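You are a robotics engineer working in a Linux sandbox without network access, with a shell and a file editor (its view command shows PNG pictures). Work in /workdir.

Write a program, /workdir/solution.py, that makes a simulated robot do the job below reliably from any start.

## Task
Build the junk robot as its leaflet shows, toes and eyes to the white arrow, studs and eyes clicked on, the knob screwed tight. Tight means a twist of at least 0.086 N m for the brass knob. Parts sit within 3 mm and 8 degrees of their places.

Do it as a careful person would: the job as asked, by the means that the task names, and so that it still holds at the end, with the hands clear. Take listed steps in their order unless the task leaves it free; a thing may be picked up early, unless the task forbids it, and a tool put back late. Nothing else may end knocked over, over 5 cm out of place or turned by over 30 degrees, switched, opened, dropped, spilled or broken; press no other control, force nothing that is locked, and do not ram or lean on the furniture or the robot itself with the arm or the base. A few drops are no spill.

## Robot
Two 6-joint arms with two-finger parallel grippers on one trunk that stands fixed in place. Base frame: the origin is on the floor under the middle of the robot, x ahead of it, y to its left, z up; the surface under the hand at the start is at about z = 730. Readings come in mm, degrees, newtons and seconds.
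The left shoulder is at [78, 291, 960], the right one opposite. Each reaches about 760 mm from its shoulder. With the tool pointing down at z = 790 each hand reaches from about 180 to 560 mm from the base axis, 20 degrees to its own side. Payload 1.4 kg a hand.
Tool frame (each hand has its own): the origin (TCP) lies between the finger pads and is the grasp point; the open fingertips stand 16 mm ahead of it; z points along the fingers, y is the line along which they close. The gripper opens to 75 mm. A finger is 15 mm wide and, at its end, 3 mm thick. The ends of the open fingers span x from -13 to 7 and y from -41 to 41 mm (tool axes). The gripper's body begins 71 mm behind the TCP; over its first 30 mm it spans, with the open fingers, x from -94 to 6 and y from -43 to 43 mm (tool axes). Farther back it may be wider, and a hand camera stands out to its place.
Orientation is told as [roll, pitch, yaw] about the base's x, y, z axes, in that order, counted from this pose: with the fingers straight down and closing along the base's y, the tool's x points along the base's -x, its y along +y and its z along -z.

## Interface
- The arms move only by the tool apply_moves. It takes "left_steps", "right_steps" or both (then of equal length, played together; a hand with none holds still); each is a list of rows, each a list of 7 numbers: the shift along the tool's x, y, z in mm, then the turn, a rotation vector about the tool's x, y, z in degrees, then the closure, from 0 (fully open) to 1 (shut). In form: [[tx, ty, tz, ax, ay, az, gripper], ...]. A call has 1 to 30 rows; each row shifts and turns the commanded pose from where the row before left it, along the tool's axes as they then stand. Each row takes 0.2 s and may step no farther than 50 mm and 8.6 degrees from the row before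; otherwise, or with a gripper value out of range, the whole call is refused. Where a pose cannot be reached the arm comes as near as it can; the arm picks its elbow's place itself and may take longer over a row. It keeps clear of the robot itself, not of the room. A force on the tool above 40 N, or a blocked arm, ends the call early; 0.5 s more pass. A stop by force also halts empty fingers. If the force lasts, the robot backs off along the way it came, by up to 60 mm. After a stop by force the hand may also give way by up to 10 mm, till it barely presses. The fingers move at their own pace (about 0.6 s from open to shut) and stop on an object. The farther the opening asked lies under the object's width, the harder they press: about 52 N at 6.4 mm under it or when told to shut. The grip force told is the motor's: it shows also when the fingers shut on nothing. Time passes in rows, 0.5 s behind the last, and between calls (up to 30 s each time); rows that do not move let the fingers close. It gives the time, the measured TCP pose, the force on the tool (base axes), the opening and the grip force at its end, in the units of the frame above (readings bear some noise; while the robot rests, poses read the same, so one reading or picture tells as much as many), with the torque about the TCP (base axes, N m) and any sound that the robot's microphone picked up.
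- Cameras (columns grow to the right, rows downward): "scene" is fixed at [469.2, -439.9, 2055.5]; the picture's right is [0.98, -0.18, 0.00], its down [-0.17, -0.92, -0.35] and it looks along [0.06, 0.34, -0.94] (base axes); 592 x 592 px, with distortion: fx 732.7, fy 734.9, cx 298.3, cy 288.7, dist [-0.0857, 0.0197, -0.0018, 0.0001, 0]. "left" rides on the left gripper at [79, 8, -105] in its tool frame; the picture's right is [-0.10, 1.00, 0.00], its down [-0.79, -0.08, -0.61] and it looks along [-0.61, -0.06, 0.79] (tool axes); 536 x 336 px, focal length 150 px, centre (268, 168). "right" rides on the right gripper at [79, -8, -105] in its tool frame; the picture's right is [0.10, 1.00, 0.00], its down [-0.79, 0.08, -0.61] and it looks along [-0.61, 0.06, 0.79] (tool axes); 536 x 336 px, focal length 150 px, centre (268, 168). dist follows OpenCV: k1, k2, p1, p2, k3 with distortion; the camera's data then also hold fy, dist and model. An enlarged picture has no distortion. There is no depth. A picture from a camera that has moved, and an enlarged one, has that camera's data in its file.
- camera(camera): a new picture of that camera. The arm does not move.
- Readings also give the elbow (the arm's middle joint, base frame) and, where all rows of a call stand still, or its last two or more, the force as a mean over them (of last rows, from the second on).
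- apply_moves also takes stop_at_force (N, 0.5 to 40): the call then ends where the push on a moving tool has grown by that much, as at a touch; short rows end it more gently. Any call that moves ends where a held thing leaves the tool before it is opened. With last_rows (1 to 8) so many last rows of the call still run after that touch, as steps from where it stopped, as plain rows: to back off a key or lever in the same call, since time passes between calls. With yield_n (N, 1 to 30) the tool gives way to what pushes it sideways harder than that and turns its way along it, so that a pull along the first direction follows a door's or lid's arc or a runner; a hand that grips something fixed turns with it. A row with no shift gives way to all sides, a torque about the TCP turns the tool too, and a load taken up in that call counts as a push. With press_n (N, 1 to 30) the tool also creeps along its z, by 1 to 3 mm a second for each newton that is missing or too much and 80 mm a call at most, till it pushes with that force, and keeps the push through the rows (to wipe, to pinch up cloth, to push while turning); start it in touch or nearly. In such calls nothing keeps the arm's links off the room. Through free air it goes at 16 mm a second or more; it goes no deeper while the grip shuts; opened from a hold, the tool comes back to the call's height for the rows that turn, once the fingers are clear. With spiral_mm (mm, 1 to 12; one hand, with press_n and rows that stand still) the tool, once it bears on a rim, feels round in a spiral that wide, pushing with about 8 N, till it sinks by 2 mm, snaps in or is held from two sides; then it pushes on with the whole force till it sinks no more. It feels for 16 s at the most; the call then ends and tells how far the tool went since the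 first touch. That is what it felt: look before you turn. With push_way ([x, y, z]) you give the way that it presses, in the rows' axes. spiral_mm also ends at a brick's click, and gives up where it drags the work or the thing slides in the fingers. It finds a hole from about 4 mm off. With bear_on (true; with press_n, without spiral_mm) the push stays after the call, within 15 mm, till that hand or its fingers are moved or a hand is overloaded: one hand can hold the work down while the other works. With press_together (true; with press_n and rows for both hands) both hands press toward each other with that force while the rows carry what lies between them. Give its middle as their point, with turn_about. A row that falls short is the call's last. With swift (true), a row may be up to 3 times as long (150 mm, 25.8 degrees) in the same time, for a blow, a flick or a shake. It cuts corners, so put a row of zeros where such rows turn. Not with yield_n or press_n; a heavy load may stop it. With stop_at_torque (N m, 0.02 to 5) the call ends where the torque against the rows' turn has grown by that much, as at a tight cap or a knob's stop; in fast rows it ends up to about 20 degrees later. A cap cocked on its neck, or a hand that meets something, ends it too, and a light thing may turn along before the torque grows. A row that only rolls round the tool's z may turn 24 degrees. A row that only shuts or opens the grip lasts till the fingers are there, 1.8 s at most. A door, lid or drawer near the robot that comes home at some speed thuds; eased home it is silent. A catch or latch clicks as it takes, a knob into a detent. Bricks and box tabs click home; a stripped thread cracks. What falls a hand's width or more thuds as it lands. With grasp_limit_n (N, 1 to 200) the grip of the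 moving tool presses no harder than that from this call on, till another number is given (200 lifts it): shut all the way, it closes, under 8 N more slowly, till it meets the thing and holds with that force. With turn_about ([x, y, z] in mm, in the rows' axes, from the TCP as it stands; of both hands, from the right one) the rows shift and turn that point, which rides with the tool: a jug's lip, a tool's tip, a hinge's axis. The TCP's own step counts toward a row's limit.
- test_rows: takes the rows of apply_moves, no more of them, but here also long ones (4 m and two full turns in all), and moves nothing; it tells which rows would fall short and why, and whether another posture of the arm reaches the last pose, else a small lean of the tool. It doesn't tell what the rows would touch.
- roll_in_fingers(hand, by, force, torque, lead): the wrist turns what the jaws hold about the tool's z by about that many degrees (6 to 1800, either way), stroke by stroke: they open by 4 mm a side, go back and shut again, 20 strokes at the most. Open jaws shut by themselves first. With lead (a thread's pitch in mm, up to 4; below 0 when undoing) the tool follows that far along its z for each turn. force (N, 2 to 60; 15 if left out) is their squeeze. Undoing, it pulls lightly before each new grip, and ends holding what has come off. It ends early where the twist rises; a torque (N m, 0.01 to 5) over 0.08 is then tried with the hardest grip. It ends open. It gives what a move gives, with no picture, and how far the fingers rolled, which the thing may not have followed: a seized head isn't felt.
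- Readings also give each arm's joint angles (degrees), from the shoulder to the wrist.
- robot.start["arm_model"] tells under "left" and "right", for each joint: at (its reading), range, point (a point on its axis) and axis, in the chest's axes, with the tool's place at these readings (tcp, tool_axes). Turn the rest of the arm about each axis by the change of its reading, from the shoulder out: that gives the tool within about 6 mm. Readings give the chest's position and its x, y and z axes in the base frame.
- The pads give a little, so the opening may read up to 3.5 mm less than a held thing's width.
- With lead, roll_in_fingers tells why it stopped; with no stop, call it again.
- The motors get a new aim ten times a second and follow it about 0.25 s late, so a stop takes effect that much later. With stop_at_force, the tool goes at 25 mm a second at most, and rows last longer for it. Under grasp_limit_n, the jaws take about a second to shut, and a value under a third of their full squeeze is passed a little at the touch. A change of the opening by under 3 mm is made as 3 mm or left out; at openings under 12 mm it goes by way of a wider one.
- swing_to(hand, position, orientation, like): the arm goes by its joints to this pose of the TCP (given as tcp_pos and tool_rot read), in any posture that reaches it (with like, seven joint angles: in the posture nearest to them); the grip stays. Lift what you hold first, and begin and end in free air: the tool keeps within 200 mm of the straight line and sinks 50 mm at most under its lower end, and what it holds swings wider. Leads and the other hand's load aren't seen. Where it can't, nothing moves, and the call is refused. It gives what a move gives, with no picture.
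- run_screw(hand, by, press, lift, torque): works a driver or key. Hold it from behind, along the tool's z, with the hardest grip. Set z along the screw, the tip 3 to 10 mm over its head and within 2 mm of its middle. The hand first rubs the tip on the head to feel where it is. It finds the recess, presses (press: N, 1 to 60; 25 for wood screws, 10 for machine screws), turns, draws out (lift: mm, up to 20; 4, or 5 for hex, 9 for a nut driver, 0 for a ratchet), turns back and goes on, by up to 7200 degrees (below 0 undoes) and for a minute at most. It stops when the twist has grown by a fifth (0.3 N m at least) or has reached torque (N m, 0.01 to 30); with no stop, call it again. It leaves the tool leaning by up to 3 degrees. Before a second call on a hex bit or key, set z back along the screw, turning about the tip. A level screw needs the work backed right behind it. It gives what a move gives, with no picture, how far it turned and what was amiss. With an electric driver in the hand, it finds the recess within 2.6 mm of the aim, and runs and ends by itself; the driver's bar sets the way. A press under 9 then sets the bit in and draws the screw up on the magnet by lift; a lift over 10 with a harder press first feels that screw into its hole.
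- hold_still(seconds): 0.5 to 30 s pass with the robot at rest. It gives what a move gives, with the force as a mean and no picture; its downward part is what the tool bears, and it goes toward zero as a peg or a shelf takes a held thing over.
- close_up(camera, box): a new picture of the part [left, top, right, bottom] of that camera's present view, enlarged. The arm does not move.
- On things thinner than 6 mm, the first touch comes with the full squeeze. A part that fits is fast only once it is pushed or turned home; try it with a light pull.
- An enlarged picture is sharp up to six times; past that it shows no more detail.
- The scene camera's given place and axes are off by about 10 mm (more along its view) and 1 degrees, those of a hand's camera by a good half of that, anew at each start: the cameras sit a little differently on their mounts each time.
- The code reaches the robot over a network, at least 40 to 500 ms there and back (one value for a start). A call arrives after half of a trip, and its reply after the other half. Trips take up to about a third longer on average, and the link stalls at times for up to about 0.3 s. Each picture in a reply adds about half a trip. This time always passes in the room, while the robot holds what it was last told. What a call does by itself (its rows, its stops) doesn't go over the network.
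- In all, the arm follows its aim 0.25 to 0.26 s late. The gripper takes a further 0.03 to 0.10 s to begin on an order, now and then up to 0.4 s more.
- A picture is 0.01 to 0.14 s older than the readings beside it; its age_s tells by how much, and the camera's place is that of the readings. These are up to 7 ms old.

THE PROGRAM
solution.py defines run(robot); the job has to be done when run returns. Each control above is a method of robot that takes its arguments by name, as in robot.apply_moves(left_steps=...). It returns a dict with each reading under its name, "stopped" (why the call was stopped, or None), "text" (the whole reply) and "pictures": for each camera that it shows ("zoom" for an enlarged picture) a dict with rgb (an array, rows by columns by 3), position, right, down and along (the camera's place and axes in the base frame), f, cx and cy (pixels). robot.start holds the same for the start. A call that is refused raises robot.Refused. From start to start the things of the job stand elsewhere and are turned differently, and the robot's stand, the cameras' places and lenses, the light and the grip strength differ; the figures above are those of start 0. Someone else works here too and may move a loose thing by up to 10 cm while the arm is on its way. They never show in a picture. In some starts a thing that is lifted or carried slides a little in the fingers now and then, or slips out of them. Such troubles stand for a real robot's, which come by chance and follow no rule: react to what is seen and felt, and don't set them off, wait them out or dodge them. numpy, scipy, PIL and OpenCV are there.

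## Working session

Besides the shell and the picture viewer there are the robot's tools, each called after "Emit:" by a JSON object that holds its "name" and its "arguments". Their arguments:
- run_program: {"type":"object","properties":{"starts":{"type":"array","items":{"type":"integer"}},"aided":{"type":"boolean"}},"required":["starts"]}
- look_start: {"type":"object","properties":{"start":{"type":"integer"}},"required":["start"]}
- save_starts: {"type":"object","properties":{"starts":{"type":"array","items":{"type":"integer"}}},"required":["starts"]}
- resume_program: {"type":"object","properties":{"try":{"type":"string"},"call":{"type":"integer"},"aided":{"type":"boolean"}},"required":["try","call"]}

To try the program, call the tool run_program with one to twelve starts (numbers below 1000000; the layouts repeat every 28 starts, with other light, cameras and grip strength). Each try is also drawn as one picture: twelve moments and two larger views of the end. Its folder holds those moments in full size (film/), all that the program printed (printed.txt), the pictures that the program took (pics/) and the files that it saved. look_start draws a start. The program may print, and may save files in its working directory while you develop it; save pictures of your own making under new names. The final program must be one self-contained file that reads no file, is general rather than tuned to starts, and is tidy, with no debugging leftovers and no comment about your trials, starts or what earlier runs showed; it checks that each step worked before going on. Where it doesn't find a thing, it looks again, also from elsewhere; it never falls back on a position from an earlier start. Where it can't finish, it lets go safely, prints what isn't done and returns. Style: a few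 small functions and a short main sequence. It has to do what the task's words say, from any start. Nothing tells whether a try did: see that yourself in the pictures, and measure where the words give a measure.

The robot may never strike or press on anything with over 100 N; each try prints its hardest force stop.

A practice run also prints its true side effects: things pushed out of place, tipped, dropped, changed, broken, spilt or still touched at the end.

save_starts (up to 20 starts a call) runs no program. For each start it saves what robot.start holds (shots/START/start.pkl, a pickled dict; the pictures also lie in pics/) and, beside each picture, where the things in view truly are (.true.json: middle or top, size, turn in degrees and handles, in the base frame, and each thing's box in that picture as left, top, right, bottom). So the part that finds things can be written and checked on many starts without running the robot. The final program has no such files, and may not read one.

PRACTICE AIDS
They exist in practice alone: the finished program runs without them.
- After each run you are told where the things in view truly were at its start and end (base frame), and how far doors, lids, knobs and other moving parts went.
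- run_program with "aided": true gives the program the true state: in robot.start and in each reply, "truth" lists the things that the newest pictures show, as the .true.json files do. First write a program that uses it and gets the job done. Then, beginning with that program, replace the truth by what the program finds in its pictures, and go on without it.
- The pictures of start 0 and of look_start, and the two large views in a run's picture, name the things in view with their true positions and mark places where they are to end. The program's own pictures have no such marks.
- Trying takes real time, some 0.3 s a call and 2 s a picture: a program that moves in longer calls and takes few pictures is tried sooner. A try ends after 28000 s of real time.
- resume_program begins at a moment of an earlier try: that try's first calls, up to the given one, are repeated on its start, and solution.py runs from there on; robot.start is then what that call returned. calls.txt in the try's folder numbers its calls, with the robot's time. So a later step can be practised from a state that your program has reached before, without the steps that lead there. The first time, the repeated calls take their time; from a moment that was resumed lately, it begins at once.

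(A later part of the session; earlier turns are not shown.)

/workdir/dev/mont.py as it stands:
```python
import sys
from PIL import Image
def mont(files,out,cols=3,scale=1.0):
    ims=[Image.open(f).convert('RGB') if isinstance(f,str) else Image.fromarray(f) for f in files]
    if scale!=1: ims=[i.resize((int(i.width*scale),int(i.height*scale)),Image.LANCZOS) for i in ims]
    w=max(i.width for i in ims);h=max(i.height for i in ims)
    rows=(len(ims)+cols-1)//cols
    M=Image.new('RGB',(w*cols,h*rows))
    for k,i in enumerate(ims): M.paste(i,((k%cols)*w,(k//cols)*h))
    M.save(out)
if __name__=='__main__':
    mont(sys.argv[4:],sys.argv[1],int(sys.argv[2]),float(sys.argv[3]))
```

```bash
cd /workdir/dev; cat src/8_find.py
```

```text
# ---------------------------------------------------------------- finding things

def ground(cell, points):
    """Height of the table, the board or the stand's foot under each point."""
    on_stand = cell.stand.T is not None and norm((points - cell.stand.T[:3, 3])[..., :2]) < 56
    return cell.board.T[2, 3] - 12 * (beyond_board(cell, points) > 0) + 16 * on_stand


def beyond_board(cell, points):
    """How far points are outside the board's outline."""
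    return (abs(apply(inv(cell.board.T), points)[..., :2]) - BOARD.pieces[0].half[:2]).max(-1)


def ray(view, pixels):
    u = (pixels - view.middle) / view.f
    return np.concatenate([u, np.ones_like(u[..., :1])], -1) @ view.camera.T[:3, :3].T


def settle(cell, body, eye):
    """Slide a body along the line of sight until it lies on what is under it."""
    sight = (body.centre - eye) / (body.centre - eye)[2]
    for _ in range(3):
        points = apply(body.T, np.vstack([body.shape.cloud, body.shape.corners]))
        body.T = shift(sight * (ground(cell, points) - points[:, 2]).max()) @ body.T


def paint(view, bodies, canvas, values=None, corner=0, scale=1):
    """Draw the bodies' pieces on a canvas from far to near."""
    pieces = [(apply(b.T, p.corners), p.colour) for b in bodies for p in b.shape.pieces]
    depths = [apply(inv(view.camera.T), corners)[:, 2].min() for corners, _ in pieces]
    for n in np.argsort(depths)[::-1]:
        if depths[n] > 5:
            hull = cv2.convexHull(np.rint((view.pixels(pieces[n][0]) - corner) * scale * 8).astype(np.int32))
            cv2.fillConvexPoly(canvas, hull, values[pieces[n][1]] if values else 1, shift=3)
    return canvas


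def ways_to_lie(cell, kind, place):
    """Orientations that a part may have at a place: resting on a face, or leaning over the board's edge."""
    out = abs(apply(inv(cell.board.T), place)[:2]) - BOARD.pieces[0].half[:2]
    outward = cell.board.T[:3, out.argmax()] * np.sign(apply(inv(cell.board.T), place)[out.argmax()])
    leans = [a for a in (11, 28, 45, 60) if abs(out.max()) < kind.radius * (1 + (kind is LIMB)) and a * kind.radius < 1150]
    for lean, rest in [(0, r) for r in kind.rests] + [(a, r) for a in leans for r in kind.rests if abs(r[2, 2]) > 0.99 or a < 15]:
        count = 1 if kind.plain and abs(rest[2, 2]) > 0.99 else int(np.clip(kind.radius * 1.3, 18, 60))
        yield lean, [rot(np.cross(Z, outward) * lean * DEG) @ rot(Z * 2 * np.pi * n / count) @ rest for n in range(count)]


def best_guesses(cell, view, maps, kind, frame):
    """For each way to lie, the pose in which a kind of part covers the colours in a frame of the picture best."""
    eye, sight = view.camera.T[:3, 3], ray(view, frame[:2] + frame[2:] / 2)
    place = eye + sight * (cell.board.T[2, 3] + min(kind.centre[2], 30) - eye[2]) / sight[2]
    density = view.f / apply(inv(view.camera.T), place)[2]
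    scale = min(1, (10 + 0.45 * kind.radius) / kind.radius / density)
    half = int(1.2 * kind.radius * density * scale) + 4
    reach = half + int(0.4 * half + (frame[2:].max() / 3 + 35 * density * (kind.radius > 40)) * scale)
    corner = view.pixels(place) - reach / scale
    names = sorted({p.colour for p in kind.pieces} - set(VAGUE))
    crops = [cv2.warpAffine(maps[n], np.c_[2 * np.eye(2), -corner] * scale, (2 * reach, 2 * reach)) for n in names]
    values, guesses = {n: k + 1 for k, n in enumerate(names + VAGUE)}, []
    for lean, turns in ways_to_lie(cell, kind, place):
        trials = []
        for R in turns:
            body = Body(kind, pose(R, place - R @ kind.centre))
            stamp = paint(view, [body], np.zeros((2 * half, 2 * half), np.uint8), values,
                          view.pixels(place) - half / scale, scale)
            masks = [np.float32(stamp == values[n]) for n in names]
            masks = [m / np.sqrt(m.sum() + 9) / sum(np.sqrt(k.sum()) for k in masks) for m in masks]
            rim = np.float32((cv2.dilate(stamp, np.ones((5, 5))) > 0) & (stamp == 0))
            masks[names.index(kind.pieces[0].colour)] -= 0.8 * rim / rim.sum()
            match = sum(cv2.matchTemplate(c, np.float32(m), cv2.TM_CCORR) for c, m in zip(crops, masks))
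            _, score, _, at = cv2.minMaxLoc(match)
            body.T = shift(eye + ray(view, corner + np.add(at, half) / scale) * view.f / density - place) @ body.T
            trials.append((score, lean, body))
        trials.sort(key=lambda t: -t[0])
        opposite = [t for t in trials if np.trace(t[2].T[:3, :3].T @ trials[0][2].T[:3, :3]) < 0]
        guesses += trials[:1] + opposite[:1]
    top = max(g[0] for g in guesses)
    return sorted([g for g in guesses if g[0] > max(0.3, top - 0.15)], key=lambda g: g[1] / 500 - g[0])[:16]


def colour_maps(cell, view, kinds, screens):
    """For each colour of these kinds, where the picture (at half size) shows it, apart from known things."""
    sight = ray(view, np.dstack(np.meshgrid(*[np.arange(0, n, 8) for n in view.size])))
    eye = view.camera.T[:3, 3]
    below = apply(inv(cell.board.T), eye + sight * (cell.board.T[2, 3] - eye[2]) / np.minimum(sight[..., 2:], -0.01))
    grounds = [cell.board] + [cell.stand] * bool(cell.tin.carrier)
    whites = [cell.easel, Body(STAND.marks, cell.stand.T)] if cell.seats[0].part and TIN not in kinds else []
    known = paint(view, [b for b in screens if b not in grounds] + whites, np.zeros(view.size[::-1], np.uint8))
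    free = cv2.dilate(known, np.ones((3, 3)))[::2, ::2] == 0
    table = (abs(below[..., :2]) < [420, 350 if whites or TIN in kinds else 230]).all(-1)
    free &= table.repeat(4, 0).repeat(4, 1)[:free.shape[0], :free.shape[1]]
    tint = tints(view.smooth[::2, ::2] * view.camera.gain)
    return {name: np.float32(likeness(tint, COLOURS[name]) * free) for name in {p.colour for k in kinds for p in k.pieces}}


def credit(views, body, screens, edge_score):
    """How believable a fitted pose is; most parts lie as they are meant to."""
    up = abs(body.T[2, 2]) if body.shape.ends_alike else body.T[2, 2]
    return edge_score * np.sqrt(colour_match(views, body, screens)) - 0.03 * (up < 0.999) - 0.03 * (up < 0.75)


def marks_shown(views, body, screens):
    """How clearly the pictures show a body's marks where its pose has them, set off from the face that bears them."""
    marks, evidence = Body(body.shape.marks, body.T), 0
    for view in views:
        colours, piece = surface(view, marks, [body] + screens)
        _, blue, light = tint = np.array(tints(colours))
        face = np.median(view.colours(view.pixels(apply(body.T, [[[x, -18, 15] for x in range(-20, 21, 4)]]))), 1)
        if body.shape is STAND:
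            evidence += 2 * (light + 0.1).clip(-0.4, 0.4).sum()
        elif body.shape is TIN:  # its peg mirrors the teal
            evidence += (likeness((-0.35 * blue, blue, light + 0.2), COLOURS["brass"]) - 0.35).sum()
        else:
            evidence += (likeness(tint, marks.shape.colours[piece].T) * (norm((tint - tints(face)).T) > 0.2) - 0.35).sum()
    return evidence


def pupil_shown(views, body, screens):
    """How clearly the pictures show an eye's pupil, which is wider than its hole, on the side where its pose has it."""
    evidence = 0
    for view in views:
        facing = unit(view.camera.T[:3, 3] - body.centre) @ body.T[:3, 2]
        rings = apply(body.T, [lathe((radius, 10.4 * (facing > 0)), sides=12) for radius in (3.9, 6.8)])
        inner, outer = tints(view.colours(view.pixels(rings)))[2]
        evidence += 5 * facing * (outer - inner - 0.4).clip(-0.4, 0.4) @ visible(view.camera.T[:3, 3], rings[0], screens)
    return evidence


def heel_shown(views, body, screens):
    """How clearly the pictures show the step of a shoe's heel on its top, or none on its sole. From behind it hardly shows."""
    evidence = 0
    for view in views:
        eye = view.camera.T[:3, 3]
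        _, behind, facing = unit(eye - body.T[:3, 3]) @ body.T[:3, :3]
        spoke = np.array([[0, -r, 11.8 * (facing > 0)] for r in np.arange(7, 17, 0.3)])
        lines = apply(body.T, [spoke @ rot(Z * a * DEG).T for a in range(-20, 21, 5)])
        if abs(facing) > 0.3 and visible(eye, lines[::4, ::11].reshape(-1, 3), screens).all():
            light = tints(view.colours(view.pixels(lines)))[2]
            step = np.median(abs(2 * light[:, 4:-4] - light[:, :-8] - light[:, 8:]).max(1))
            evidence += np.sign(facing) * np.clip(50 * step - 10, -10 * (behind < 0), 10)
    return evidence


def turn_right_way(views, body, screens):
    """Give a body half a turn if its marks clearly show on another side. Returns whether they do."""
    kind, screens = body.shape, [b for b in screens if b is not body]
    tests = {TIN: (marks_shown, Z), HEAD: (marks_shown, Z, X, Y), EYEBALL: (pupil_shown, X), SHOE: (heel_shown, Y)}
    if kind not in tests:
        return False
    shown, *axes = tests[kind]
    poses = [body.T] + [kind.flipped(body.T, axis) for axis in axes]
    scores = [shown(views, Body(kind, T), screens) + 5 * (T is poses[0]) for T in poses]
    log("  marks", np.array(scores))
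    body.T = poses[np.argmax(scores)]
    return np.argmax(scores) > 0


def try_all_turns(view, body, screens):
    """Settle on its rods and its arrow how the stand is turned."""
    def attempt(turn):
        body.T = body.T @ pose(rot(Z * turn * DEG))
        return fit([view], [body], {body: flat(1.5, 6)}, screens, (14, 5, 3))[0] + marks_shown([view], body, screens) / 200

    keep_best([body], attempt, range(0, 360, 12))


def proposals(cell, view, kinds, screens):
    """Scored poses for parts of these kinds in one picture."""
    maps, found = colour_maps(cell, view, kinds, screens), []
    for kind in kinds:
        mask = sum(maps[piece.colour] for piece in kind.pieces[:1 + (kind is REEL)]) > 0.5
        mask = cv2.morphologyEx(np.uint8(mask), cv2.MORPH_OPEN, np.ones((2, 2)))
        for blob in cv2.connectedComponentsWithStats(cv2.dilate(mask, np.ones((2, 2))))[2][1:] * [2, 2, 2, 2, 4]:
            depth = (cell.board.T[2, 3] - view.camera.T[2, 3]) / ray(view, blob[:2] + blob[2:4] / 2)[2]
            if not 0.6 * kind.pieces[0].radius < np.sqrt(blob[4]) * depth / view.f < 3 * kind.radius:
                continue
            for n, (_, lean, body) in enumerate(best_guesses(cell, view, maps, kind, blob[:4])):
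                if n > 5 and max(score for score, _ in found[-n:]) > 0.45:
                    break
                tilt = 0.12 if lean or 0.1 < abs(body.T[2, 2]) < 0.99 else 1e-4
                for reaches in ((int(3 * view.f / depth) + 4, 4), (3, 3)):
                    settle(cell, body, view.camera.T[:3, 3])
                    score = fit([view], [body], {body: [1.5, 1.5, 0.01, tilt, tilt, 0.1]}, screens, reaches)[0]
                found.append((credit([view], body, screens, score), body))
    return found


def overlap(a, b):
    return any(p.distance(apply(inv(b.T) @ a.T, [q.centre for q in a.shape.pieces])).min() < 1
               for p in b.shape.pieces) or clearance([a], [b]) < -3


def recognise(cell, view):
    """Give a pose to each part that has none and that shows in a picture."""
    for large in (True, False):
        kinds = [k for k in dict.fromkeys(p.shape for p in cell.parts if p.T is None) if (k.radius > 30) == large]
        for score, body in sorted(proposals(cell, view, kinds, cell.screens()) if kinds else [], key=lambda f: -f[0]):
            lost = [p for p in cell.parts if p.T is None and p.shape is body.shape]
            taken = cell.resting() + [p for p in cell.phantoms if p.shape is body.shape]
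            if lost and score > 0.3 and not any(overlap(body, p) for p in taken):
                if body.shape is STAND:
                    try_all_turns(view, body, cell.screens())
                turn_right_way([view], body, cell.screens())
                as_laid_out = body.T[2, 2] > 0.9999 and not on_edge(cell, body) and not cell.arms[0].sightings
                lost[0].T, lost[0].sure = body.T, score > 0.5 and as_laid_out
                log("found", body.shape.name, score, body.centre, np.arccos(body.T[2, 2].clip(-1, 1)) / DEG, lost[0].sure)


def on_edge(cell, body):
    return np.ptp(ground(cell, apply(body.T, body.shape.corners))) > 0


def notice_changes(cell, view):
    """Forget the poses of those loose parts that a picture does not show where they were."""
    notice_turning(cell, view)
    for part in cell.loose():
        size = part.shape.radius * view.f / norm(part.centre - view.camera.T[:3, 3])
        if size < 8 or not view.inside(view.pixels(part.centre), size):
            continue
        body, screens = Body(part.shape, part.T), [b for b in cell.screens() if b is not part]
        if (len(surface(view, body, screens)[1]) > 0.5 * len(surface(view, body, [])[1]) + 5
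                and colour_match([view], body, screens) < 0.2
                and fit([view], [body], {body: spread(1, 1)}, screens, (5, 3))[0] < 0.3):
            log("gone", part.shape.name, part.centre)
            part.T, cell.changed = None, True


def notice_turning(cell, view):
    """Correct the poses of the stand and of the head on it where a picture clearly shows them otherwise."""
    def attempt(turn):
        if turn is None:
            return 1.2 * fit([view], bodies, {part: flat(0.5 * bool(play) + 0.01, 0.3)}, cell.screens(), (4, 3)).sum() + 0.15
        part.T = part.T @ pose(rot(Z * turn * DEG))
        return fit([view], bodies, {part: flat(play + 0.01, 10)}, cell.screens(), (25, 8, 4, 3)).sum() - abs(turn) / 500

    for part, play, turns in ((cell.stand, 3, [None, 0]), (cell.head, 0, [None, 0, -25, 25, -50, 50])):
        bodies, start = [p for p in cell.built() if p.rides(part)], part.T
        if bodies and cell.tin.rides(cell.stand):
            keep_best([part], attempt, turns, 0.75 * len(bodies))
            log("turned", part.shape.name, twist(start, part.T) / spread(1, 1)) if norm(twist(start, part.T) / spread(1, 1)) > 2 else 0


def survey(cell):
    """One sharp picture of the board and its surroundings, joined from enlarged ones."""
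    camera = cell.scene
    spots = camera.pixels(apply(cell.board.T, [[x, y, z] for x in range(-380, 400, 20) for y in range(-220, 240, 20)
                                               for z in (0, 100 * (abs(x) < 260 and abs(y) < 170))]))
    spots = spots[((spots > 0) & (spots < camera.size)).all(1)]
    side = max(camera.data["f"] * 250 / norm(cell.board.centre - camera.T[:3, 3]), camera.size[0] / 6.2)
    tiles = [camera.zoom(spots.min(0) + (n + 0.5) * side, side * 0.53) for n in np.unique((spots - spots.min(0)) // side, axis=0)]
    f = min(t.f for t in tiles)
    middle = np.max([t.middle * f / t.f for t in tiles], 0)
    size = (middle + np.max([(t.size - t.middle) * f / t.f for t in tiles], 0)).astype(int)
    rgb = np.zeros((*size[::-1], 3), np.uint8)
    for t in tiles:
        warp = np.c_[np.eye(2) * f / t.f, middle - t.middle * f / t.f]
        cv2.warpAffine(t.rgb, warp, size, rgb, cv2.INTER_LINEAR, cv2.BORDER_TRANSPARENT)
    return View({"rgb": rgb, "f": f, "cx": middle[0] + 0.5, "cy": middle[1] + 0.5}, camera)


def greenness(colours):
    red, blue, _ = tints(colours)
    return -(red + blue) / 2


def find_board(cell):
    """The board's pose, roughly: where, within the arms' reach, a grey rectangle of its size lies on the green table."""
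    view, step = View(cell.scene.data, cell.scene), 6
    places = np.dstack(np.meshgrid(np.arange(50, 900, step), np.arange(-450, 550, step), BOARD_LEVEL))
    colours = view.colours(cell.scene.pixels(places))
    green, lit = greenness(colours), (tints(colours)[2] > -0.7) & view.inside(cell.scene.pixels(places))
    grey = np.float32(np.sign(np.percentile(green[lit], 90) - 0.065 - green) * lit)
    reach, trials = np.min([norm((places - arm.shoulder)[..., :2]) for arm in cell.arms], 0) < 620, []
    for turn in np.arange(-90, 90, 2) * DEG:
        offsets = np.dstack(np.meshgrid(*[np.arange(-60, 61) * step] * 2)) @ rot(Z * turn)[:2, :2]
        outside = (abs(offsets) - BOARD.pieces[0].half[:2]).max(2)
        _, score, _, at = cv2.minMaxLoc(cv2.filter2D(grey, -1, -np.sign(outside) * (abs(outside) < 40)) * reach)
        trials.append((score, pose(rot(Z * turn), places[at[1], at[0]])))
    T = max(trials, key=lambda t: t[0])[1]
    log("board", [round(s) for s, P in sorted(trials, key=lambda t: -t[0]) if P is T or norm(P[:3, 3] - T[:3, 3]) > 40][:2])
    T = T if T[:3, 1] @ T[:3, 3] > 0 else T @ pose(rot(Z * np.pi))
    cell.board, cell.easel = Body(BOARD, T), Body(EASEL, T @ shift([30, 185, -12]))
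    cell.fixed += [cell.board, cell.easel, Body(TABLE, T), Body(WALL, T)]


def find_easel(cell, view):
    """Where the leaflet stands: along its foot the table's green ends."""
    def step(T):
        green = greenness(view.colours(view.pixels(apply(T, strips))))
        return np.minimum(green[:2].mean(0) - green[2:].mean(0), 0.1).sum()

    strips = np.dstack(np.meshgrid(np.arange(-210, 211, 10), [-7, -3, 3, 7], 0))
    cell.easel.T = max((cell.board.T @ pose(rot(Z * turn * DEG), (x, y, -12)) for turn in range(-16, 17)
                        for x in range(-100, 160, 15) for y in range(195, 300, 3)), key=step)


def balance(cell, view):
    """Set a camera's gain so that the board looks middle grey."""
    view.camera.gain *= 128 / np.median(surface(view, cell.board, cell.screens())[0], 0)


def align_scene(cell):
    """Correct the scene camera's pose on the board's edges, then find the parts."""
    whole, free = cell.scene.view(cell.board.centre, 360), {cell.scene: [7, 7, 15, .012, .012, .015]}
    keep_best([cell.scene], lambda _: fit([whole], [cell.board], free, cell.screens(), (40, 12, 4, 3))[0], range(4))
    view = survey(cell)
    fit([view], [cell.board], {cell.scene: [5, 5, 8, .004, .004, .002]}, cell.screens(), (6, 4, 3))
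    balance(cell, view)
    find_easel(cell, whole)
    recognise(cell, view)
```

```bash
cd /workdir/dev; cat src/9d_job.py; cat src/7_cell.py
```

```text
def leaflet(cell):
    """The seats, in the leaflet's order."""
    stand, tin, head = cell.stand, cell.tin, cell.head
    return [*[Seat(kind, stand, (x, 0, z), 98.2 - z) for kind, z in ((SHOE, 16), (REEL, 28), (CHINA, 60)) for x in (-19, 19)],
            Seat(TIN, stand, (0, 0, 74), 24.2),
            *[Seat(STUD, tin, (x, 0, 70), 7) for x in (-29, 29)],
            Seat(COG, tin, (0, -22, 42), 15, FRONT),
            *[Seat(LIMB, tin, (37 * s, 0, 49), 20, rot(Z * s * np.pi / 2) @ FRONT) for s in (-1, 1)],
            Seat(COLLAR, tin, (0, 0, 70), 94.4), Seat(HEAD, tin, (0, 0, 82), 82.4),
            *[Seat(EYEBALL, head, (x, -18, 23), 7, FRONT) for x in (12.5, -12.5)],
            *[Seat(kind, tin, (0, 0, z), 164.4 - z) for kind, z in ((DOME, 118), (BLUE, 140), (KNOB, 154))]]


def get_ready(cell):
    """Find the board, learn how the cameras and the arms are off, and find the parts."""
    find_board(cell)
    for arm in cell.arms:
        arm.resync()
        measure_mount(arm)
    persist(cell, park)
    align_scene(cell)
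    for arm in cell.arms:
        persist(cell, calibrate, arm)
    persist(cell, look_round, [part.shape for part in cell.parts])


def persist(cell, step, *arguments):
    """Try a step until it has worked, shunning the postures in which it failed."""
    for arm in cell.arms:
        arm.mishaps = []
    for _ in range(np.clip(cell.patience, 3, 12)):
        try:
            for arm in cell.arms:
                arm.resync()
            free_hands(cell)
            return step(cell, *arguments)
        except Exception as trouble:
            print(f"Trying again: {trouble}")
            cell.changed, cell.patience = True, cell.patience - 1
            for arm in cell.arms:
                arm.mishaps.append(arm.q)
    raise Trouble("too many mishaps")


def agenda(seats):
    """The seats in order; those whose parts may have shifted meanwhile come up again."""
    head, knob = next(seat for seat in seats if seat.kind is HEAD), seats[-1]
    return seats[:-3] + [head] + seats[-3:] + [head, knob] * 2 + [seat for seat in seats if seat.kind in (COG, LIMB)]


def run(robot):
    cell = Cell(robot)
    steps = agenda(cell.seats)
    try:
        get_ready(cell)
        while steps:
            persist(cell, mount, steps[0])
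            steps.pop(0)
        print("The junk robot is built.")
    except Trouble as trouble:
        print(f"Giving up ({trouble}). Not done:", ", ".join(seat.kind.name for seat in cell.seats if seat in steps))
    with suppress(Trouble):
        persist(cell, park)


# ---------------------------------------------------------------- the workplace

OPEN = 16.0
FIRM = 200
TIGHT = 0.086
HOME = 1.8


class Part(Body):
    """One of the things of the job; it is sure once the pictures leave no doubt about how it lies."""

    def __init__(self, kind):
        super().__init__(kind, None)
        self.regrips, self.doubts, self.sure = 0, 0, False


class Cell:
    """The robot and what it knows of the things around it."""

    def __init__(self, robot):
        self.scene, self.arms = Camera(robot, "scene"), []
        self.parts = [Part(k) for k in (STAND, SHOE, SHOE, REEL, REEL, CHINA, CHINA, TIN, STUD, STUD, COG, LIMB, LIMB,
                                        COLLAR, HEAD, EYEBALL, EYEBALL, DOME, BLUE, KNOB)]
        self.stand, self.tin, self.head = (next(p for p in self.parts if p.shape is k) for k in (STAND, TIN, HEAD))
        self.arms += [Arm(robot, side, self.arms) for side in ("left", "right")]
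        self.board, self.easel, self.site, self.fixed, self.drags = None, None, None, [], []
        self.seats, self.phantoms, self.changed, self.patience = leaflet(self), [], False, 40

    def other(self, arm):
        return self.arms[arm is self.arms[0]]

    def resting(self, *but):
        return [p for p in self.parts if p.T is not None and p not in but and all(p is not a.held for a in self.arms)]

    def built(self, *but):
        return [p for p in self.resting(*but) if p.rides(self.stand)]

    def loose(self, *kinds):
        return [p for p in self.resting(self.stand) if not p.carrier and p.shape in (kinds or [p.shape])]

    def obstacles(self, arm, *but):
        return [arm.trunk] + self.fixed + self.resting(*but)

    def screens(self):
        """All that may hide something from a camera."""
        bodies = [p for p in self.parts if p.T is not None] + [self.board, self.arms[0].trunk]
        for arm in self.arms:
            for body in arm.whole(laden=False):
                body.attach(arm.camera)
                bodies.append(body)
        return bodies


def margins(arm, q, obstacles):
    """An arm's clearance from things and, apart from that, from the robot itself with its wide berth."""
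    gaps, wide = clearances(arm.bodies(q), obstacles, 15).min(0), np.array([b.berth > 15 for b in obstacles])
    return np.array([gaps[~wide].min(), gaps[wide].min()])


def way_is_free(arm, a, b, obstacles, slack):
    """Whether the straight way between two postures keeps clear; near its ends, slack will do."""
    length = abs(b - a) @ [450, 400, 350, 240, 170, 130]
    for t in RANDOM.permutation(np.linspace(0, 1, int(length / 28) + 3)[1:-1]):
        wanted = np.minimum(slack[0] + t * length / 15, slack[1] + (1 - t) * length / 15).clip(max=14)
        if (margins(arm, a + t * (b - a), obstacles) < wanted).any():
            return False
    return True


def escape(arm, q, obstacles, legs=3):
    """Postures on a way from q out into the open, in a few straight legs."""
    def gaps_at(posture):
        return clearances(arm.bodies(posture), obstacles, OPEN)

    def want(gaps):
        return OPEN - gaps[:, ~wide].min() + max(8 - gaps[:, wide].min(), 0) / 2

    T, wide, start = arm.tool(q), np.array([b.berth > 15 for b in obstacles]), gaps_at(q)
    back, trials = -T[:3, 2], [(want(start) + 2, [q])]
    along = (T @ arm.hold)[:3, 2] if arm.held else T[:3, 0] * np.sign(T[2, 0])
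    aside = unit(np.cross(Z, T[:3, 3] - arm.shoulder))
    ways = [back, Z, back + Z, back * [1, 1, 0.1], along, along + back, back - along, aside, -aside, X, X + Z]
    for way in unit(np.array(ways)) if legs and want(start) > 0 else ():
        path, gaps, least, harm = [q], start, start, 0
        while want(gaps) > 0 and len(path) < 14 and harm + 0.3 * len(path) < min(cost for cost, _ in trials):
            path = path + [arm.solve(shift(way * 10 * len(path)) @ T)]
            if leeway(path[-1]) < min(leeway(q), -DEG):
                break
            gaps = gaps_at(path[-1])
            least = np.minimum(least, gaps)
            harm = 5 * (np.minimum(start, np.where(wide, 2, 8)) - least).max(initial=0)
            trials += [(want(gaps) + 0.3 * len(path) + harm, path)] * int(want(gaps) < want(start))
    path = min(trials, key=lambda t: t[0])[1]
    return path + escape(arm, path[-1], obstacles, legs - 1)[1:] if len(path) > 1 else path


def step_aside(arm, q, attempt):
    """A posture near q: at first one straight above it, later also one drawn in or shifted at random."""
    choice = RANDOM.integers(3) * (attempt > 7)
    if choice == 1:
        tucked = np.r_[q[0], RANDOM.uniform([-60, -10, 0], [0, 40, 60]) * DEG, q[4:] * RANDOM.uniform(0.5, 1)]
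        return q + RANDOM.uniform(0.1, 1) * (tucked - q)
    way = RANDOM.normal(0, 45, 3) if choice else Z * RANDOM.uniform(20, min(50 + 25 * attempt, 240))
    return arm.solve(shift(way) @ arm.tool(q))


def route(arm, start, goal, obstacles):
    """Joint waypoints from one posture to another around the obstacles, or None. Ways grow from both ends until they meet."""
    def branch(path):
        return path, margins(arm, path[-1], obstacles) - 2

    def joins(a, b):
        return way_is_free(arm, a[0][-1], b[0][-1], obstacles, (a[1], b[1]))

    trees = [branch([start])], [branch([goal])]
    if joins(trees[0][0], trees[1][0]):
        return [goal]
    for attempt in range(500):
        own, other = trees[attempt % 2], trees[1 - attempt % 2]
        parent = own[RANDOM.integers(len(own)) * (attempt > 20)]
        new = branch(parent[0] + [step_aside(arm, parent[0][-1], attempt)])
        if leeway(new[0][-1]) > 0 and (new[1] >= np.minimum(12, parent[1])).all() and joins(parent, new):
            own.append(new)
            for partner in other[:1] + other[1:][-2:]:
                if joins(new, partner):
                    return (new[0] + partner[0][::-1])[::1 - attempt % 2 * 2][1:]
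    return None


def move(cell, arm, goal):
    """Take an arm to a posture, round all that is in its way."""
    if goal is arm.q:
        return
    other, way = cell.other(arm).whole(), None
    obstacles = cell.obstacles(arm) + other
    if clearance(arm.whole(goal), other) > -15:
        out, home = escape(arm, arm.q, obstacles), escape(arm, goal, obstacles)[::-1]
        way = route(arm, out[-1], home[0], obstacles)
    if way is None:
        raise Blocked(f"no free way for the {arm.side} arm")
    arm.bias = arm.bias * np.exp(-(norm(goal - arm.q) / 0.5) ** 2)
    for leg, pace in ((out[1:], 10), (way, 25 if arm.held else 33), (home[1:], 10)):
        if leg:
            arm.glide(leg, pace)


def travel(cell, arm, goal):
    """Take an arm to a posture; the other arm makes room where it has to."""
    try:
        move(cell, arm, goal)
    except Blocked:
        move(cell, cell.other(arm), folded(cell, cell.other(arm)))
        move(cell, arm, goal)


def set_fingers(cell, arm, opening):
    """Open or shut the empty fingers, in a place where they meet nothing on their way."""
    for attempt in range(200 * (abs(opening - arm.opening) > 1)):
        q, obstacles = step_aside(arm, arm.q, attempt) if attempt else arm.q, cell.obstacles(arm)
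        sweep = [finger for gap in np.linspace(arm.gap, opening, 6) for finger in fingers(arm.tool(q), gap)]
        if clearance(sweep, obstacles[1:]) > 10 and (not attempt or leeway(q) > 0 and clearance(arm.bodies(q), obstacles) > 10):
            travel(cell, arm, q)
            return arm.grip(opening)
    if abs(opening - arm.opening) > 1:
        raise Blocked(f"no room for the {arm.side} fingers")


def folded(cell, arm):
    """The posture in which an arm is at its side, out of the scene camera's view of the board."""
    postures = [np.array([swing * arm.sign, -25, 25, 70, 0, 0]) * DEG for swing in range(75, 0, -15)]
    return next((q for q in postures if clearance(arm.bodies(q), [arm.trunk] + cell.fixed) > 10), postures[-1])


def park(cell, *arms):
    for arm in arms or cell.arms:
        if abs(folded(cell, arm) - arm.q).max() > 3 * DEG:
            travel(cell, arm, folded(cell, arm))


def aiming(arm, target, distance, bearing, lean, dip=0.0):
    """The posture whose camera looks at a target from a distance, the tool leaning toward a bearing."""
    R = rot(Z * bearing) @ rot(-Y * lean) @ DOWN
    sight = R @ rot(Y * dip) @ arm.mount[:3, 2]
    return arm.solve(pose(R, target - distance * sight - R @ arm.mount[:3, 3]))


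def measure_mount(arm):
    """Find where a hand's camera truly sits, from its pictures of the fingers."""
    def attempt(_):
        return [fit([view], pair, {lens: doubt * spread(1, 0.09)}, [Body(HAND, shift(Z * 2))], reaches).min()
                for (view, pair), doubt, reaches in zip(shots, (6, 2), ((70, 20, 8, 3), (20, 8, 4, 3)))][-1]

    lens, shots = Body(None, arm.mount), []
    lens.gain = arm.camera.gain
    for opening in (25, 70):
        arm.grip(opening)
        shots.append((arm.camera.view(apply(arm.T, [0, 0, 4]), 36), fingers(np.eye(4), arm.gap)))
        shots[-1][0].camera = lens
    keep_best([lens], attempt, range(5))
    arm.mount = lens.T
    arm.refresh()


def learn_errors(arm):
    """Fit the arm's error model to the places where its camera was found."""
    scale = np.r_[25, 25, 3, [3 * DEG] * 6, np.array([0.01, 2, 3, 6, 6, 0.01]) * DEG, spread(1, 0.4)]

    def misses(x):
        return np.array([twist(arm.links(q, x * scale)[-1] @ arm.mount, T) / spread(1, 0.23) for q, T in arm.sightings])

    x = arm.errors / scale
    for _ in range(4):
        now = misses(x)
        trust = 1 / np.sqrt(1 + (norm(now) / max(2 * np.median(norm(now)), 3)) ** 4)[:, None]
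        J = np.array([((misses(x + 1e-3 * e) - now) * trust).ravel() / 1e-3 for e in np.eye(len(x))])
        x = x - np.linalg.solve(J @ J.T + np.eye(len(x)), J @ (now * trust).ravel() + x)
    arm.errors, arm.bias = x * scale, np.zeros(6)
    arm.refresh()


def calibrate(cell, arm):
    """Look at the board from many sides and learn how the arm's readings are off."""
    def sighting(doubt):
        reach, free = int(view.f * doubt / 60) + 7, {arm.camera: doubt * spread(1, 0.17)}
        return np.sort(fit([view], marks, free, cell.screens(), (reach, reach // 3, 4, 3)))[-6:].mean()

    marks, wanted = [cell.board] + cell.resting(), 12
    park(cell, cell.other(arm))
    for _ in range(2000):
        known = len(arm.sightings)
        target = apply(cell.board.T, RANDOM.uniform([-130, -80, 0], [130, 80, 0]))
        bearing = heading(target - arm.shoulder) + (known > 1) * RANDOM.uniform(0.2, 1.3) * (-1) ** (known // 3)
        q = aiming(arm, target, RANDOM.uniform(220, 420), bearing, RANDOM.uniform(-15, 25 + 40 * (known > 2)) * DEG,
                   RANDOM.uniform(15, 35) * DEG)
        berth = 70 if known < 3 else 35
        if leeway(q) < 2 * DEG or clearance(arm.bodies(q), cell.obstacles(arm), berth) < berth:
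            continue
        travel(cell, arm, q)
        view = arm.camera.view(target, 170)
        if known < 2:
            balance(cell, view)
        if keep_best([arm.camera], sighting, [16 if known == 0 else 6 if known < 4 else 3] * 4, 0.6) > 0.5:
            arm.sightings.append((arm.q, arm.camera.T))
            learn_errors(arm)
            arm.trunk.T = about(arm.shoulder, Z * arm.errors[3] / 2) @ shift(arm.errors[:3])
        if len(arm.sightings) == wanted:
            log(arm.errors[:3], arm.errors[3:15] / DEG, arm.errors[15:18], arm.errors[18:] / DEG)
            return
    raise Trouble(f"the {arm.side} camera does not find the board")


def snap(*a):
    pass


def log(*a):
    print(*[np.round(x, 2) if isinstance(x, (float, np.ndarray)) else x for x in a], flush=True)
```

```bash
cd /workdir/dev; head -60 ../runs/042_start233/log.txt; cat t_board.py; ls ../runs/042_start233 ../runs/042_start233/pics | head -60
```

```text
#0 board [1199, 1134]
#21 found collar cog 0.52 [343.44 238.29 748.1 ] 0.0 True
#21 found shoulder stud 0.44 [295.44 135.49 736.05] 0.0 False
#21 found bell dome 0.38 [314.11 288.44 753.1 ] 0.0 False
#21 found brass knob 0.37 [463.72 270.16 741.05] 0.0 False
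#295 !! Trying again: the left camera does not find the board
#531 !! Trying again: the left camera does not find the board
#793 !! Trying again: the left camera does not find the board
#1070 !! Trying again: the left camera does not find the board
#1318 !! Trying again: the left camera does not find the board
#1537 !! Trying again: the left camera does not find the board
#1799 !! Trying again: the left camera does not find the board
#2047 !! Trying again: the left camera does not find the board
#2292 !! Trying again: the left camera does not find the board
#2542 !! Trying again: the left camera does not find the board
#2744 !! Trying again: the left camera does not find the board
#2988 !! Trying again: the left camera does not find the board
Traceback (most recent call last):
  File "/workdir/dev/lab.py", line 87, in whole
    else: cell=Cell(begin(robot));seats=cell.seats;get_ready(cell);ckpt(cell,seats)
                                                   ~~~~~~~~~^^^^^^
  File "/workdir/dev/main.py", line 2619, in get_ready
    persist(cell, calibrate, arm)
    ~~~~~~~^^^^^^^^^^^^^^^^^^^^^^
  File "/workdir/dev/main.py", line 2638, in persist
    raise Trouble("too many mishaps")
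main.Trouble: too many mishaps
from dv import *
class R: pass
for k in sorted(int(p.split('/')[-1]) for p in glob.glob('/workdir/shots/*')):
    r=R();r.start=pickle.load(open(f'/workdir/shots/{k}/start.pkl','rb'))
    c=Cell(r);find_board(c);v=View(c.scene.data,c.scene)
    col=surface(v,c.board,[])[0]
    print(k,k%28,c.board.T[:2,3],round(heading(c.board.T[:,0])/DEG))
../runs/042_start233:
calls.txt
film
film.png
log.txt
moves.pkl
ov
pics
printed.txt
solution.py
st

../runs/042_start233/pics:
000_left.json
000_left.png
000_right.json
000_right.png
000_scene.json
000_scene.png
003_zoom.json
003_zoom.png
005_zoom.json
005_zoom.png
009_zoom.json
009_zoom.png
011_zoom.json
011_zoom.png
018_zoom.json
018_zoom.png
019_zoom.json
019_zoom.png
020_zoom.json
020_zoom.png
021_zoom.json
021_zoom.png
022_zoom.json
022_zoom.png
023_zoom.json
023_zoom.png
024_zoom.json
024_zoom.png
029_zoom.json
029_zoom.png
032_zoom.json
032_zoom.png
034_zoom.json
034_zoom.png
036_zoom.json
036_zoom.png
039_zoom.json
039_zoom.png
041_zoom.json
041_zoom.png
044_zoom.json
044_zoom.png
046_zoom.json
046_zoom.png
049_zoom.json
049_zoom.png
051_zoom.json
```

```bash
cd /workdir/dev; cat dv.py; cat lab.py; cat wrapper.py; ls ../runs/042_start233/st | head; ls ../runs/042_start233/ov | head; ls ../shots | tr '\n' ' '
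```

```text
"""dev helpers"""
import os
for v in ('OMP_NUM_THREADS','OPENBLAS_NUM_THREADS'): os.environ[v]='1'
import pickle,json,time,sys,glob
import main
from main import *
from mont import mont
from PIL import Image
np.set_printoptions(precision=2,suppress=True,linewidth=190)
def camT(p): return pose(Rotation.from_matrix(np.array([p['right'],p['down'],p['along']]).T).as_matrix(),p['position'])
def Cam(T):
    c=Body(None,T);c.gain=np.ones(3,np.float32);return c
def draw(v,bodies,occ=(),z=1,crop=None,gamma=.75,fitto=None):
    U=[outline(v,b,[*bodies,*occ],600)[1] for b in bodies];A=np.vstack(U)
    im=(255*(v.rgb/255.)**gamma).astype(np.uint8);o=np.zeros(2);size=v.size*z
    if crop:
        B=U[0] if len(U[0]) else v.pixels(apply(bodies[0].T,bodies[0].shape.corners))
        if fitto: z=crop/np.ptp(B,axis=0).max()/fitto
        o=((B.max(0)+B.min(0))/2+.5)*z-crop/2;size=(crop,crop)
    im=cv2.warpAffine(im,np.array([[z,0,(z-1)/2-o[0]],[0,z,(z-1)/2-o[1]]]),tuple(map(int,size)),flags=cv2.INTER_CUBIC)
    for p in np.rint((A+.5)*z-.5-o).astype(int):
        if 0<=p[0]<im.shape[1] and 0<=p[1]<im.shape[0]: im[p[1],p[0]]=(0,255,0)
    return im
def label(im,t): cv2.putText(im,str(t),(2,11),0,.38,(0,0,0),3);cv2.putText(im,str(t),(2,11),0,.38,(255,255,0));return im
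def bundle(make,par,obs,free,reaches=(10,6,4,3,3,3),step=1.,sig=None,crease=.5):
    """make(**par)->pieces; obs: list of (view,[bodies],[others]); bodies with .param use the shape. free: {body:sigma6}"""
    names=list(par);p0=np.array([par[n] for n in names],float);p=p0.copy();F=list(free);T0=[b.T for b in F];idx={b:len(p)+6*k for k,b in enumerate(F)}
    x=np.zeros(len(p)+6*len(F));prior=np.diag(1/np.r_[[(sig or {}).get(n,2.) for n in names],np.concatenate([free[b] for b in F])]**2)
    for R in reaches:
        pcs=make(**dict(zip(names,p)));sh=Shape(*pcs,step=step,crease=crease)
        dV=[[ (q[1]-o[1])/.01 for q,o in zip(make(**dict(zip(names,p+.01*e))),pcs)] for e in np.eye(len(p))]
        segs=[np.unique(np.sort(np.vstack([pc.hull.simplices[:,[a,b]] for a,b in((0,1),(1,2),(0,2))]),1),axis=0) for pc in sh.pieces]
        for v,B,O in obs:
            for b in B:
                if getattr(b,'param',0): b.shape=sh
        blocks=[]
        for v,B,O in obs:
            for b in B:
                P,u,n,k=outline(v,b,[*B,*O],400)
                if len(P)<4: continue
                c=apply(inv(v.camera.T),P);g=np.c_[n,-(n*c[:,:2]).sum(1)/c[:,2]]*v.f/c[:,2:]@v.camera.T[:3,:3].T
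                Jp=np.zeros((len(P),len(p)));cols=list(range(len(p)));Js=[Jp]
                if getattr(b,'param',0):
                    L=apply(inv(b.T),P);gl=g@b.T[:3,:3]
                    for kk in set(k):
                        m=k==kk;V=sh.pieces[kk].corners;a,bb=V[segs[kk][:,0]],V[segs[kk][:,1]];d=bb-a
                        t=(((L[m][:,None]-a)*d).sum(2)/(d*d).sum(1)).clip(0,1);e=norm(L[m][:,None]-a-t[...,None]*d).argmin(1);t=t[np.arange(len(e)),e][:,None]
                        for j in range(len(p)): Jp[m,j]=((dV[j][kk][segs[kk][e,0]]*(1-t)+dV[j][kk][segs[kk][e,1]]*t)*gl[m]).sum(1)
                for o,s in ((getattr(b,'root',b),1),(v.camera,-1)):
                    if o in idx: Js.append(s*np.c_[g,np.cross(P-o.T[:3,3],g)]);cols+=range(idx[o],idx[o]+6)
                blocks.append((np.hstack(Js),np.array(cols),*edges_near(v,u,n,b.shape.colours[k],R)[:3]))
        d=0*x
        for bl in np.geomspace(max(R/2.5,1),max(R/6,.7),5):
            H=prior.copy();r=-prior@x;sc=[]
            for J,cols,i,off,st in blocks:
                w=st**2*np.exp(-.5*((off-(J@d[cols])[i])/bl)**2);W=np.bincount(i,w,len(J));t=np.bincount(i,w*off,len(J))/(W+1e-12);W=W/(W+.15)
                A=J.T*W/(2*bl)**2;H[np.ix_(cols,cols)]+=A@J;r[cols]+=A@t;sc.append(W.mean())
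            d=np.linalg.solve(H,r)
        x+=d;p=p0+x[:len(p)]
        for b,T in zip(F,T0): b.T=twisted(T,x[idx[b]:idx[b]+6])
    sd=np.sqrt(np.diag(np.linalg.inv(H)))
    print(' '.join(f'{n}={v:.2f}({s:.2f})' for n,v,s in zip(names,p,sd)),'score %.2f'%np.mean(sc))
    return dict(zip(names,p)),sc

COLOURS.update(hole=COLOURS['any'],black=COLOURS['dark'],thread=COLOURS['red'],spring=COLOURS['any'],board=COLOURS['any'])
FLAT=flat(1,1.15);LOOSE=spread(1,.23)
"""dev harness: call counting, checkpoints, overlays"""
from dv import *
import traceback,io
cv2.setNumThreads(1)
SHAPES={id(v):k for k,v in vars(main).items() if isinstance(v,Shape)}
class Bot:
    cap=limit=1e9
    def __init__(s,robot): s._r=robot;s.n=0;s.start=robot.start;s.Refused=robot.Refused;s.clock=0;s.last=None
    def __getattr__(s,name):
        def f(**k):
            if s.n>s.limit or time.time()-T0>s.cap: raise Stop()
            s.n+=1
            try: r=getattr(s._r,name)(**k)
            except s.Refused: _log('REFUSED',name);raise
            s.clock=r.get('clock',s.clock);s.last=r
            for l in r['text'].split('\n'):
                if any(w in l.lower() for w in('sound','heard','click','thud','crack','short','meet')): _log('SOUND',l[:200])
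            return r
        return f
BOT=None;OUT=None
class Pk(pickle.Pickler):
    def persistent_id(s,o): return 'bot' if isinstance(o,Bot) else SHAPES.get(id(o)) if isinstance(o,Shape) else None
class Un(pickle.Unpickler):
    def persistent_load(s,k): return BOT if k=='bot' else getattr(main,k)
def ckpt(*o):
    Pk(open(f'ck{BOT.n}.pkl','wb')).dump((BOT.n,o));_log(f'== ckpt clock {BOT.clock:.0f} cpu {time.process_time():.0f} real {time.time()-T0:.0f}')
def load(path):
    n,o=Un(open(path,'rb')).load()
    if BOT: BOT.n=n
    return o
def begin(robot):
    global BOT,T0;BOT=Bot(robot);T0=time.time();os.makedirs('ov',exist_ok=True);os.makedirs('st',exist_ok=True);return BOT
def _snap(tag,cell,views,bodies):
    Image.fromarray(np.hstack([label(draw(v,bodies,cell.screens())[:336],f'{BOT.n} {tag}') for v in views])).save(f'ov/{BOT.n:04}_{tag}.jpg',quality=88)
def _log(*a): print(f'#{BOT.n if BOT else 0}',*[np.round(x,2) if isinstance(x,(float,np.floating,np.ndarray)) else x for x in a],flush=True,file=OUT)
main.snap=snap=_snap;main.log=log=_log
def pack(v): return dict(rgb=v.rgb,f=v.f,cx=v.middle[0]+.5,cy=v.middle[1]+.5,T=v.camera.T.copy(),cam=v.camera.name,gain=v.camera.gain.copy())

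_play,_glide=Arm.play,Arm.glide
def _rec(x): pickle.dump(x,open('moves.pkl','ab'))
def play(s,commands,**o):
    q,t=s.q,s.told;r=_play(s,commands,**o)
    _rec(dict(n=BOT.n,side=s.side,q0=q,told=t,cmd=np.array(commands),q1=s.q,f=s.force,m=r[s.side+'_moment'],held=s.held and s.held.shape.name,o=o,by=sys._getframe(1).f_code.co_name,goal=getattr(s,'_goal',None),lead=s.lead.copy(),stopped=r['stopped']));s._goal=None
    return r
def glide(s,way,*a,**o):
    s._goal=(way[-1],a,o);return _glide(s,way,*a,**o)
Arm.play,Arm.glide=play,glide
def resume(robot,path):
    global CELL;begin(robot);cell,seats=load('/workdir/runs/'+path);CELL=cell
    return cell,seats

_zoom=Camera.zoom;CELL=None
_init=Cell.__init__
def init(s,r):
    global CELL;_init(s,r);CELL=s
Cell.__init__=init
class Pk2(Pk):
    def persistent_id(s,o): return 'Z' if isinstance(o,np.ndarray) and o.size>50000 else Pk.persistent_id(s,o)
def zoom(s,*a):
    v=_zoom(s,*a)
    if CELL and os.path.isdir('st'):
        Pk2(open(f'st/{BOT.n}.pkl','wb')).dump((CELL,s.name,v.f,v.middle,cv2.imencode('.png',v.rgb)[1].tobytes()))
    return v
Camera.zoom=zoom
def up(cell):
    for a in cell.arms:
        if not hasattr(a,'aim'): a.aim=frames(a.told)[-1]
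    return cell
def state(run,*ns,frozen=False):
    """cell as it was at the last of these pictures, and the views"""
    o=[Un(open(f'/workdir/runs/{run}/st/{n}.pkl','rb')).load() for n in ns];cell=o[-1][0]
    cam=lambda c,name:next(x for x in [c.scene]+[a.camera for a in c.arms] if x.name==name)
    return cell,[View(dict(rgb=cv2.imdecode(np.frombuffer(png,np.uint8),1),f=f,cx=m[0]+.5,cy=m[1]+.5),cam(c if frozen else cell,name)) for c,name,f,m,png in o]


class Stop(BaseException): pass
def whole(robot,path=None,which=None,cap=115):
    """the whole job with checkpoints; the long log goes to log.txt"""
    global OUT;import resource
    OUT=open('log.txt','w');notes=[];Bot.cap=cap*60
    def say(*a):
        if sys.exc_info()[1] is not None and not isinstance(sys.exc_info()[1],(Trouble,Stop)): traceback.print_exc(file=OUT);notes.append('BUG')
        _log('!!',*a);notes.append(f'#{BOT.n} '+' '.join(map(str,a)).replace('Trying again: ','').replace('the ','')[:48])
    main.print=say;done=0
    try:
        if path: cell,seats=resume(robot,path)
        else: cell=Cell(begin(robot));seats=cell.seats;get_ready(cell);ckpt(cell,seats)
        for s in agenda(seats) if which is None else [seats[i] for i in which]:
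            _log('==== seat',seats.index(s),s.kind.name);Bot.limit=BOT.n+800
            try: persist(cell,mount,s);done+=1
            except (Trouble,Stop):
                say('GAVE UP',s.kind.name);Bot.limit=1e9;cell.changed=True
                if s.kind not in (STUD,COG,LIMB,EYEBALL) or seats[-1].part or time.time()-T0>Bot.cap: break
            ckpt(cell,seats)
        persist(cell,park)
    except Stop: notes.append('TIME CAP')
    except Exception: traceback.print_exc(file=OUT);OUT.flush();notes.append(traceback.format_exc(limit=-1)[-300:])
    print('; '.join(notes)[-500:]);print(f'done {done} cpu {time.process_time():.0f} real {time.time()-T0:.0f} MB {resource.getrusage(0).ru_maxrss//1024}')
def moves(run):
    f=open(f'/workdir/runs/{run}/moves.pkl','rb');o={}
    try:
        while 1: m=pickle.load(f);o[m['n']]=m
    except EOFError: return o
import sys; sys.path.insert(0,'/workdir/dev')
import lab
def run(robot): lab.whole(robot,cap=150)
10.pkl
1000.pkl
1002.pkl
1004.pkl
1006.pkl
1008.pkl
101.pkl
1010.pkl
1012.pkl
1014.pkl
0 1 10 100 11 12 13 14 15 16 17 18 19 2 20 21 22 23 28 29 3 30 31 32 33 34 35 36 37 38 39 4 40 41 42 43 44 45 46 47 48 49 5 50 51 52 53 54 55 56 57 58 59 6 60 61 7 72 8 9 
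```

```bash
cd /workdir/dev; R=../runs/042_start233/pics; python3 mont.py /tmp/m.png 2 1.0 $R/000_scene.png $R/018_zoom.png
```

```text
(no output)
```

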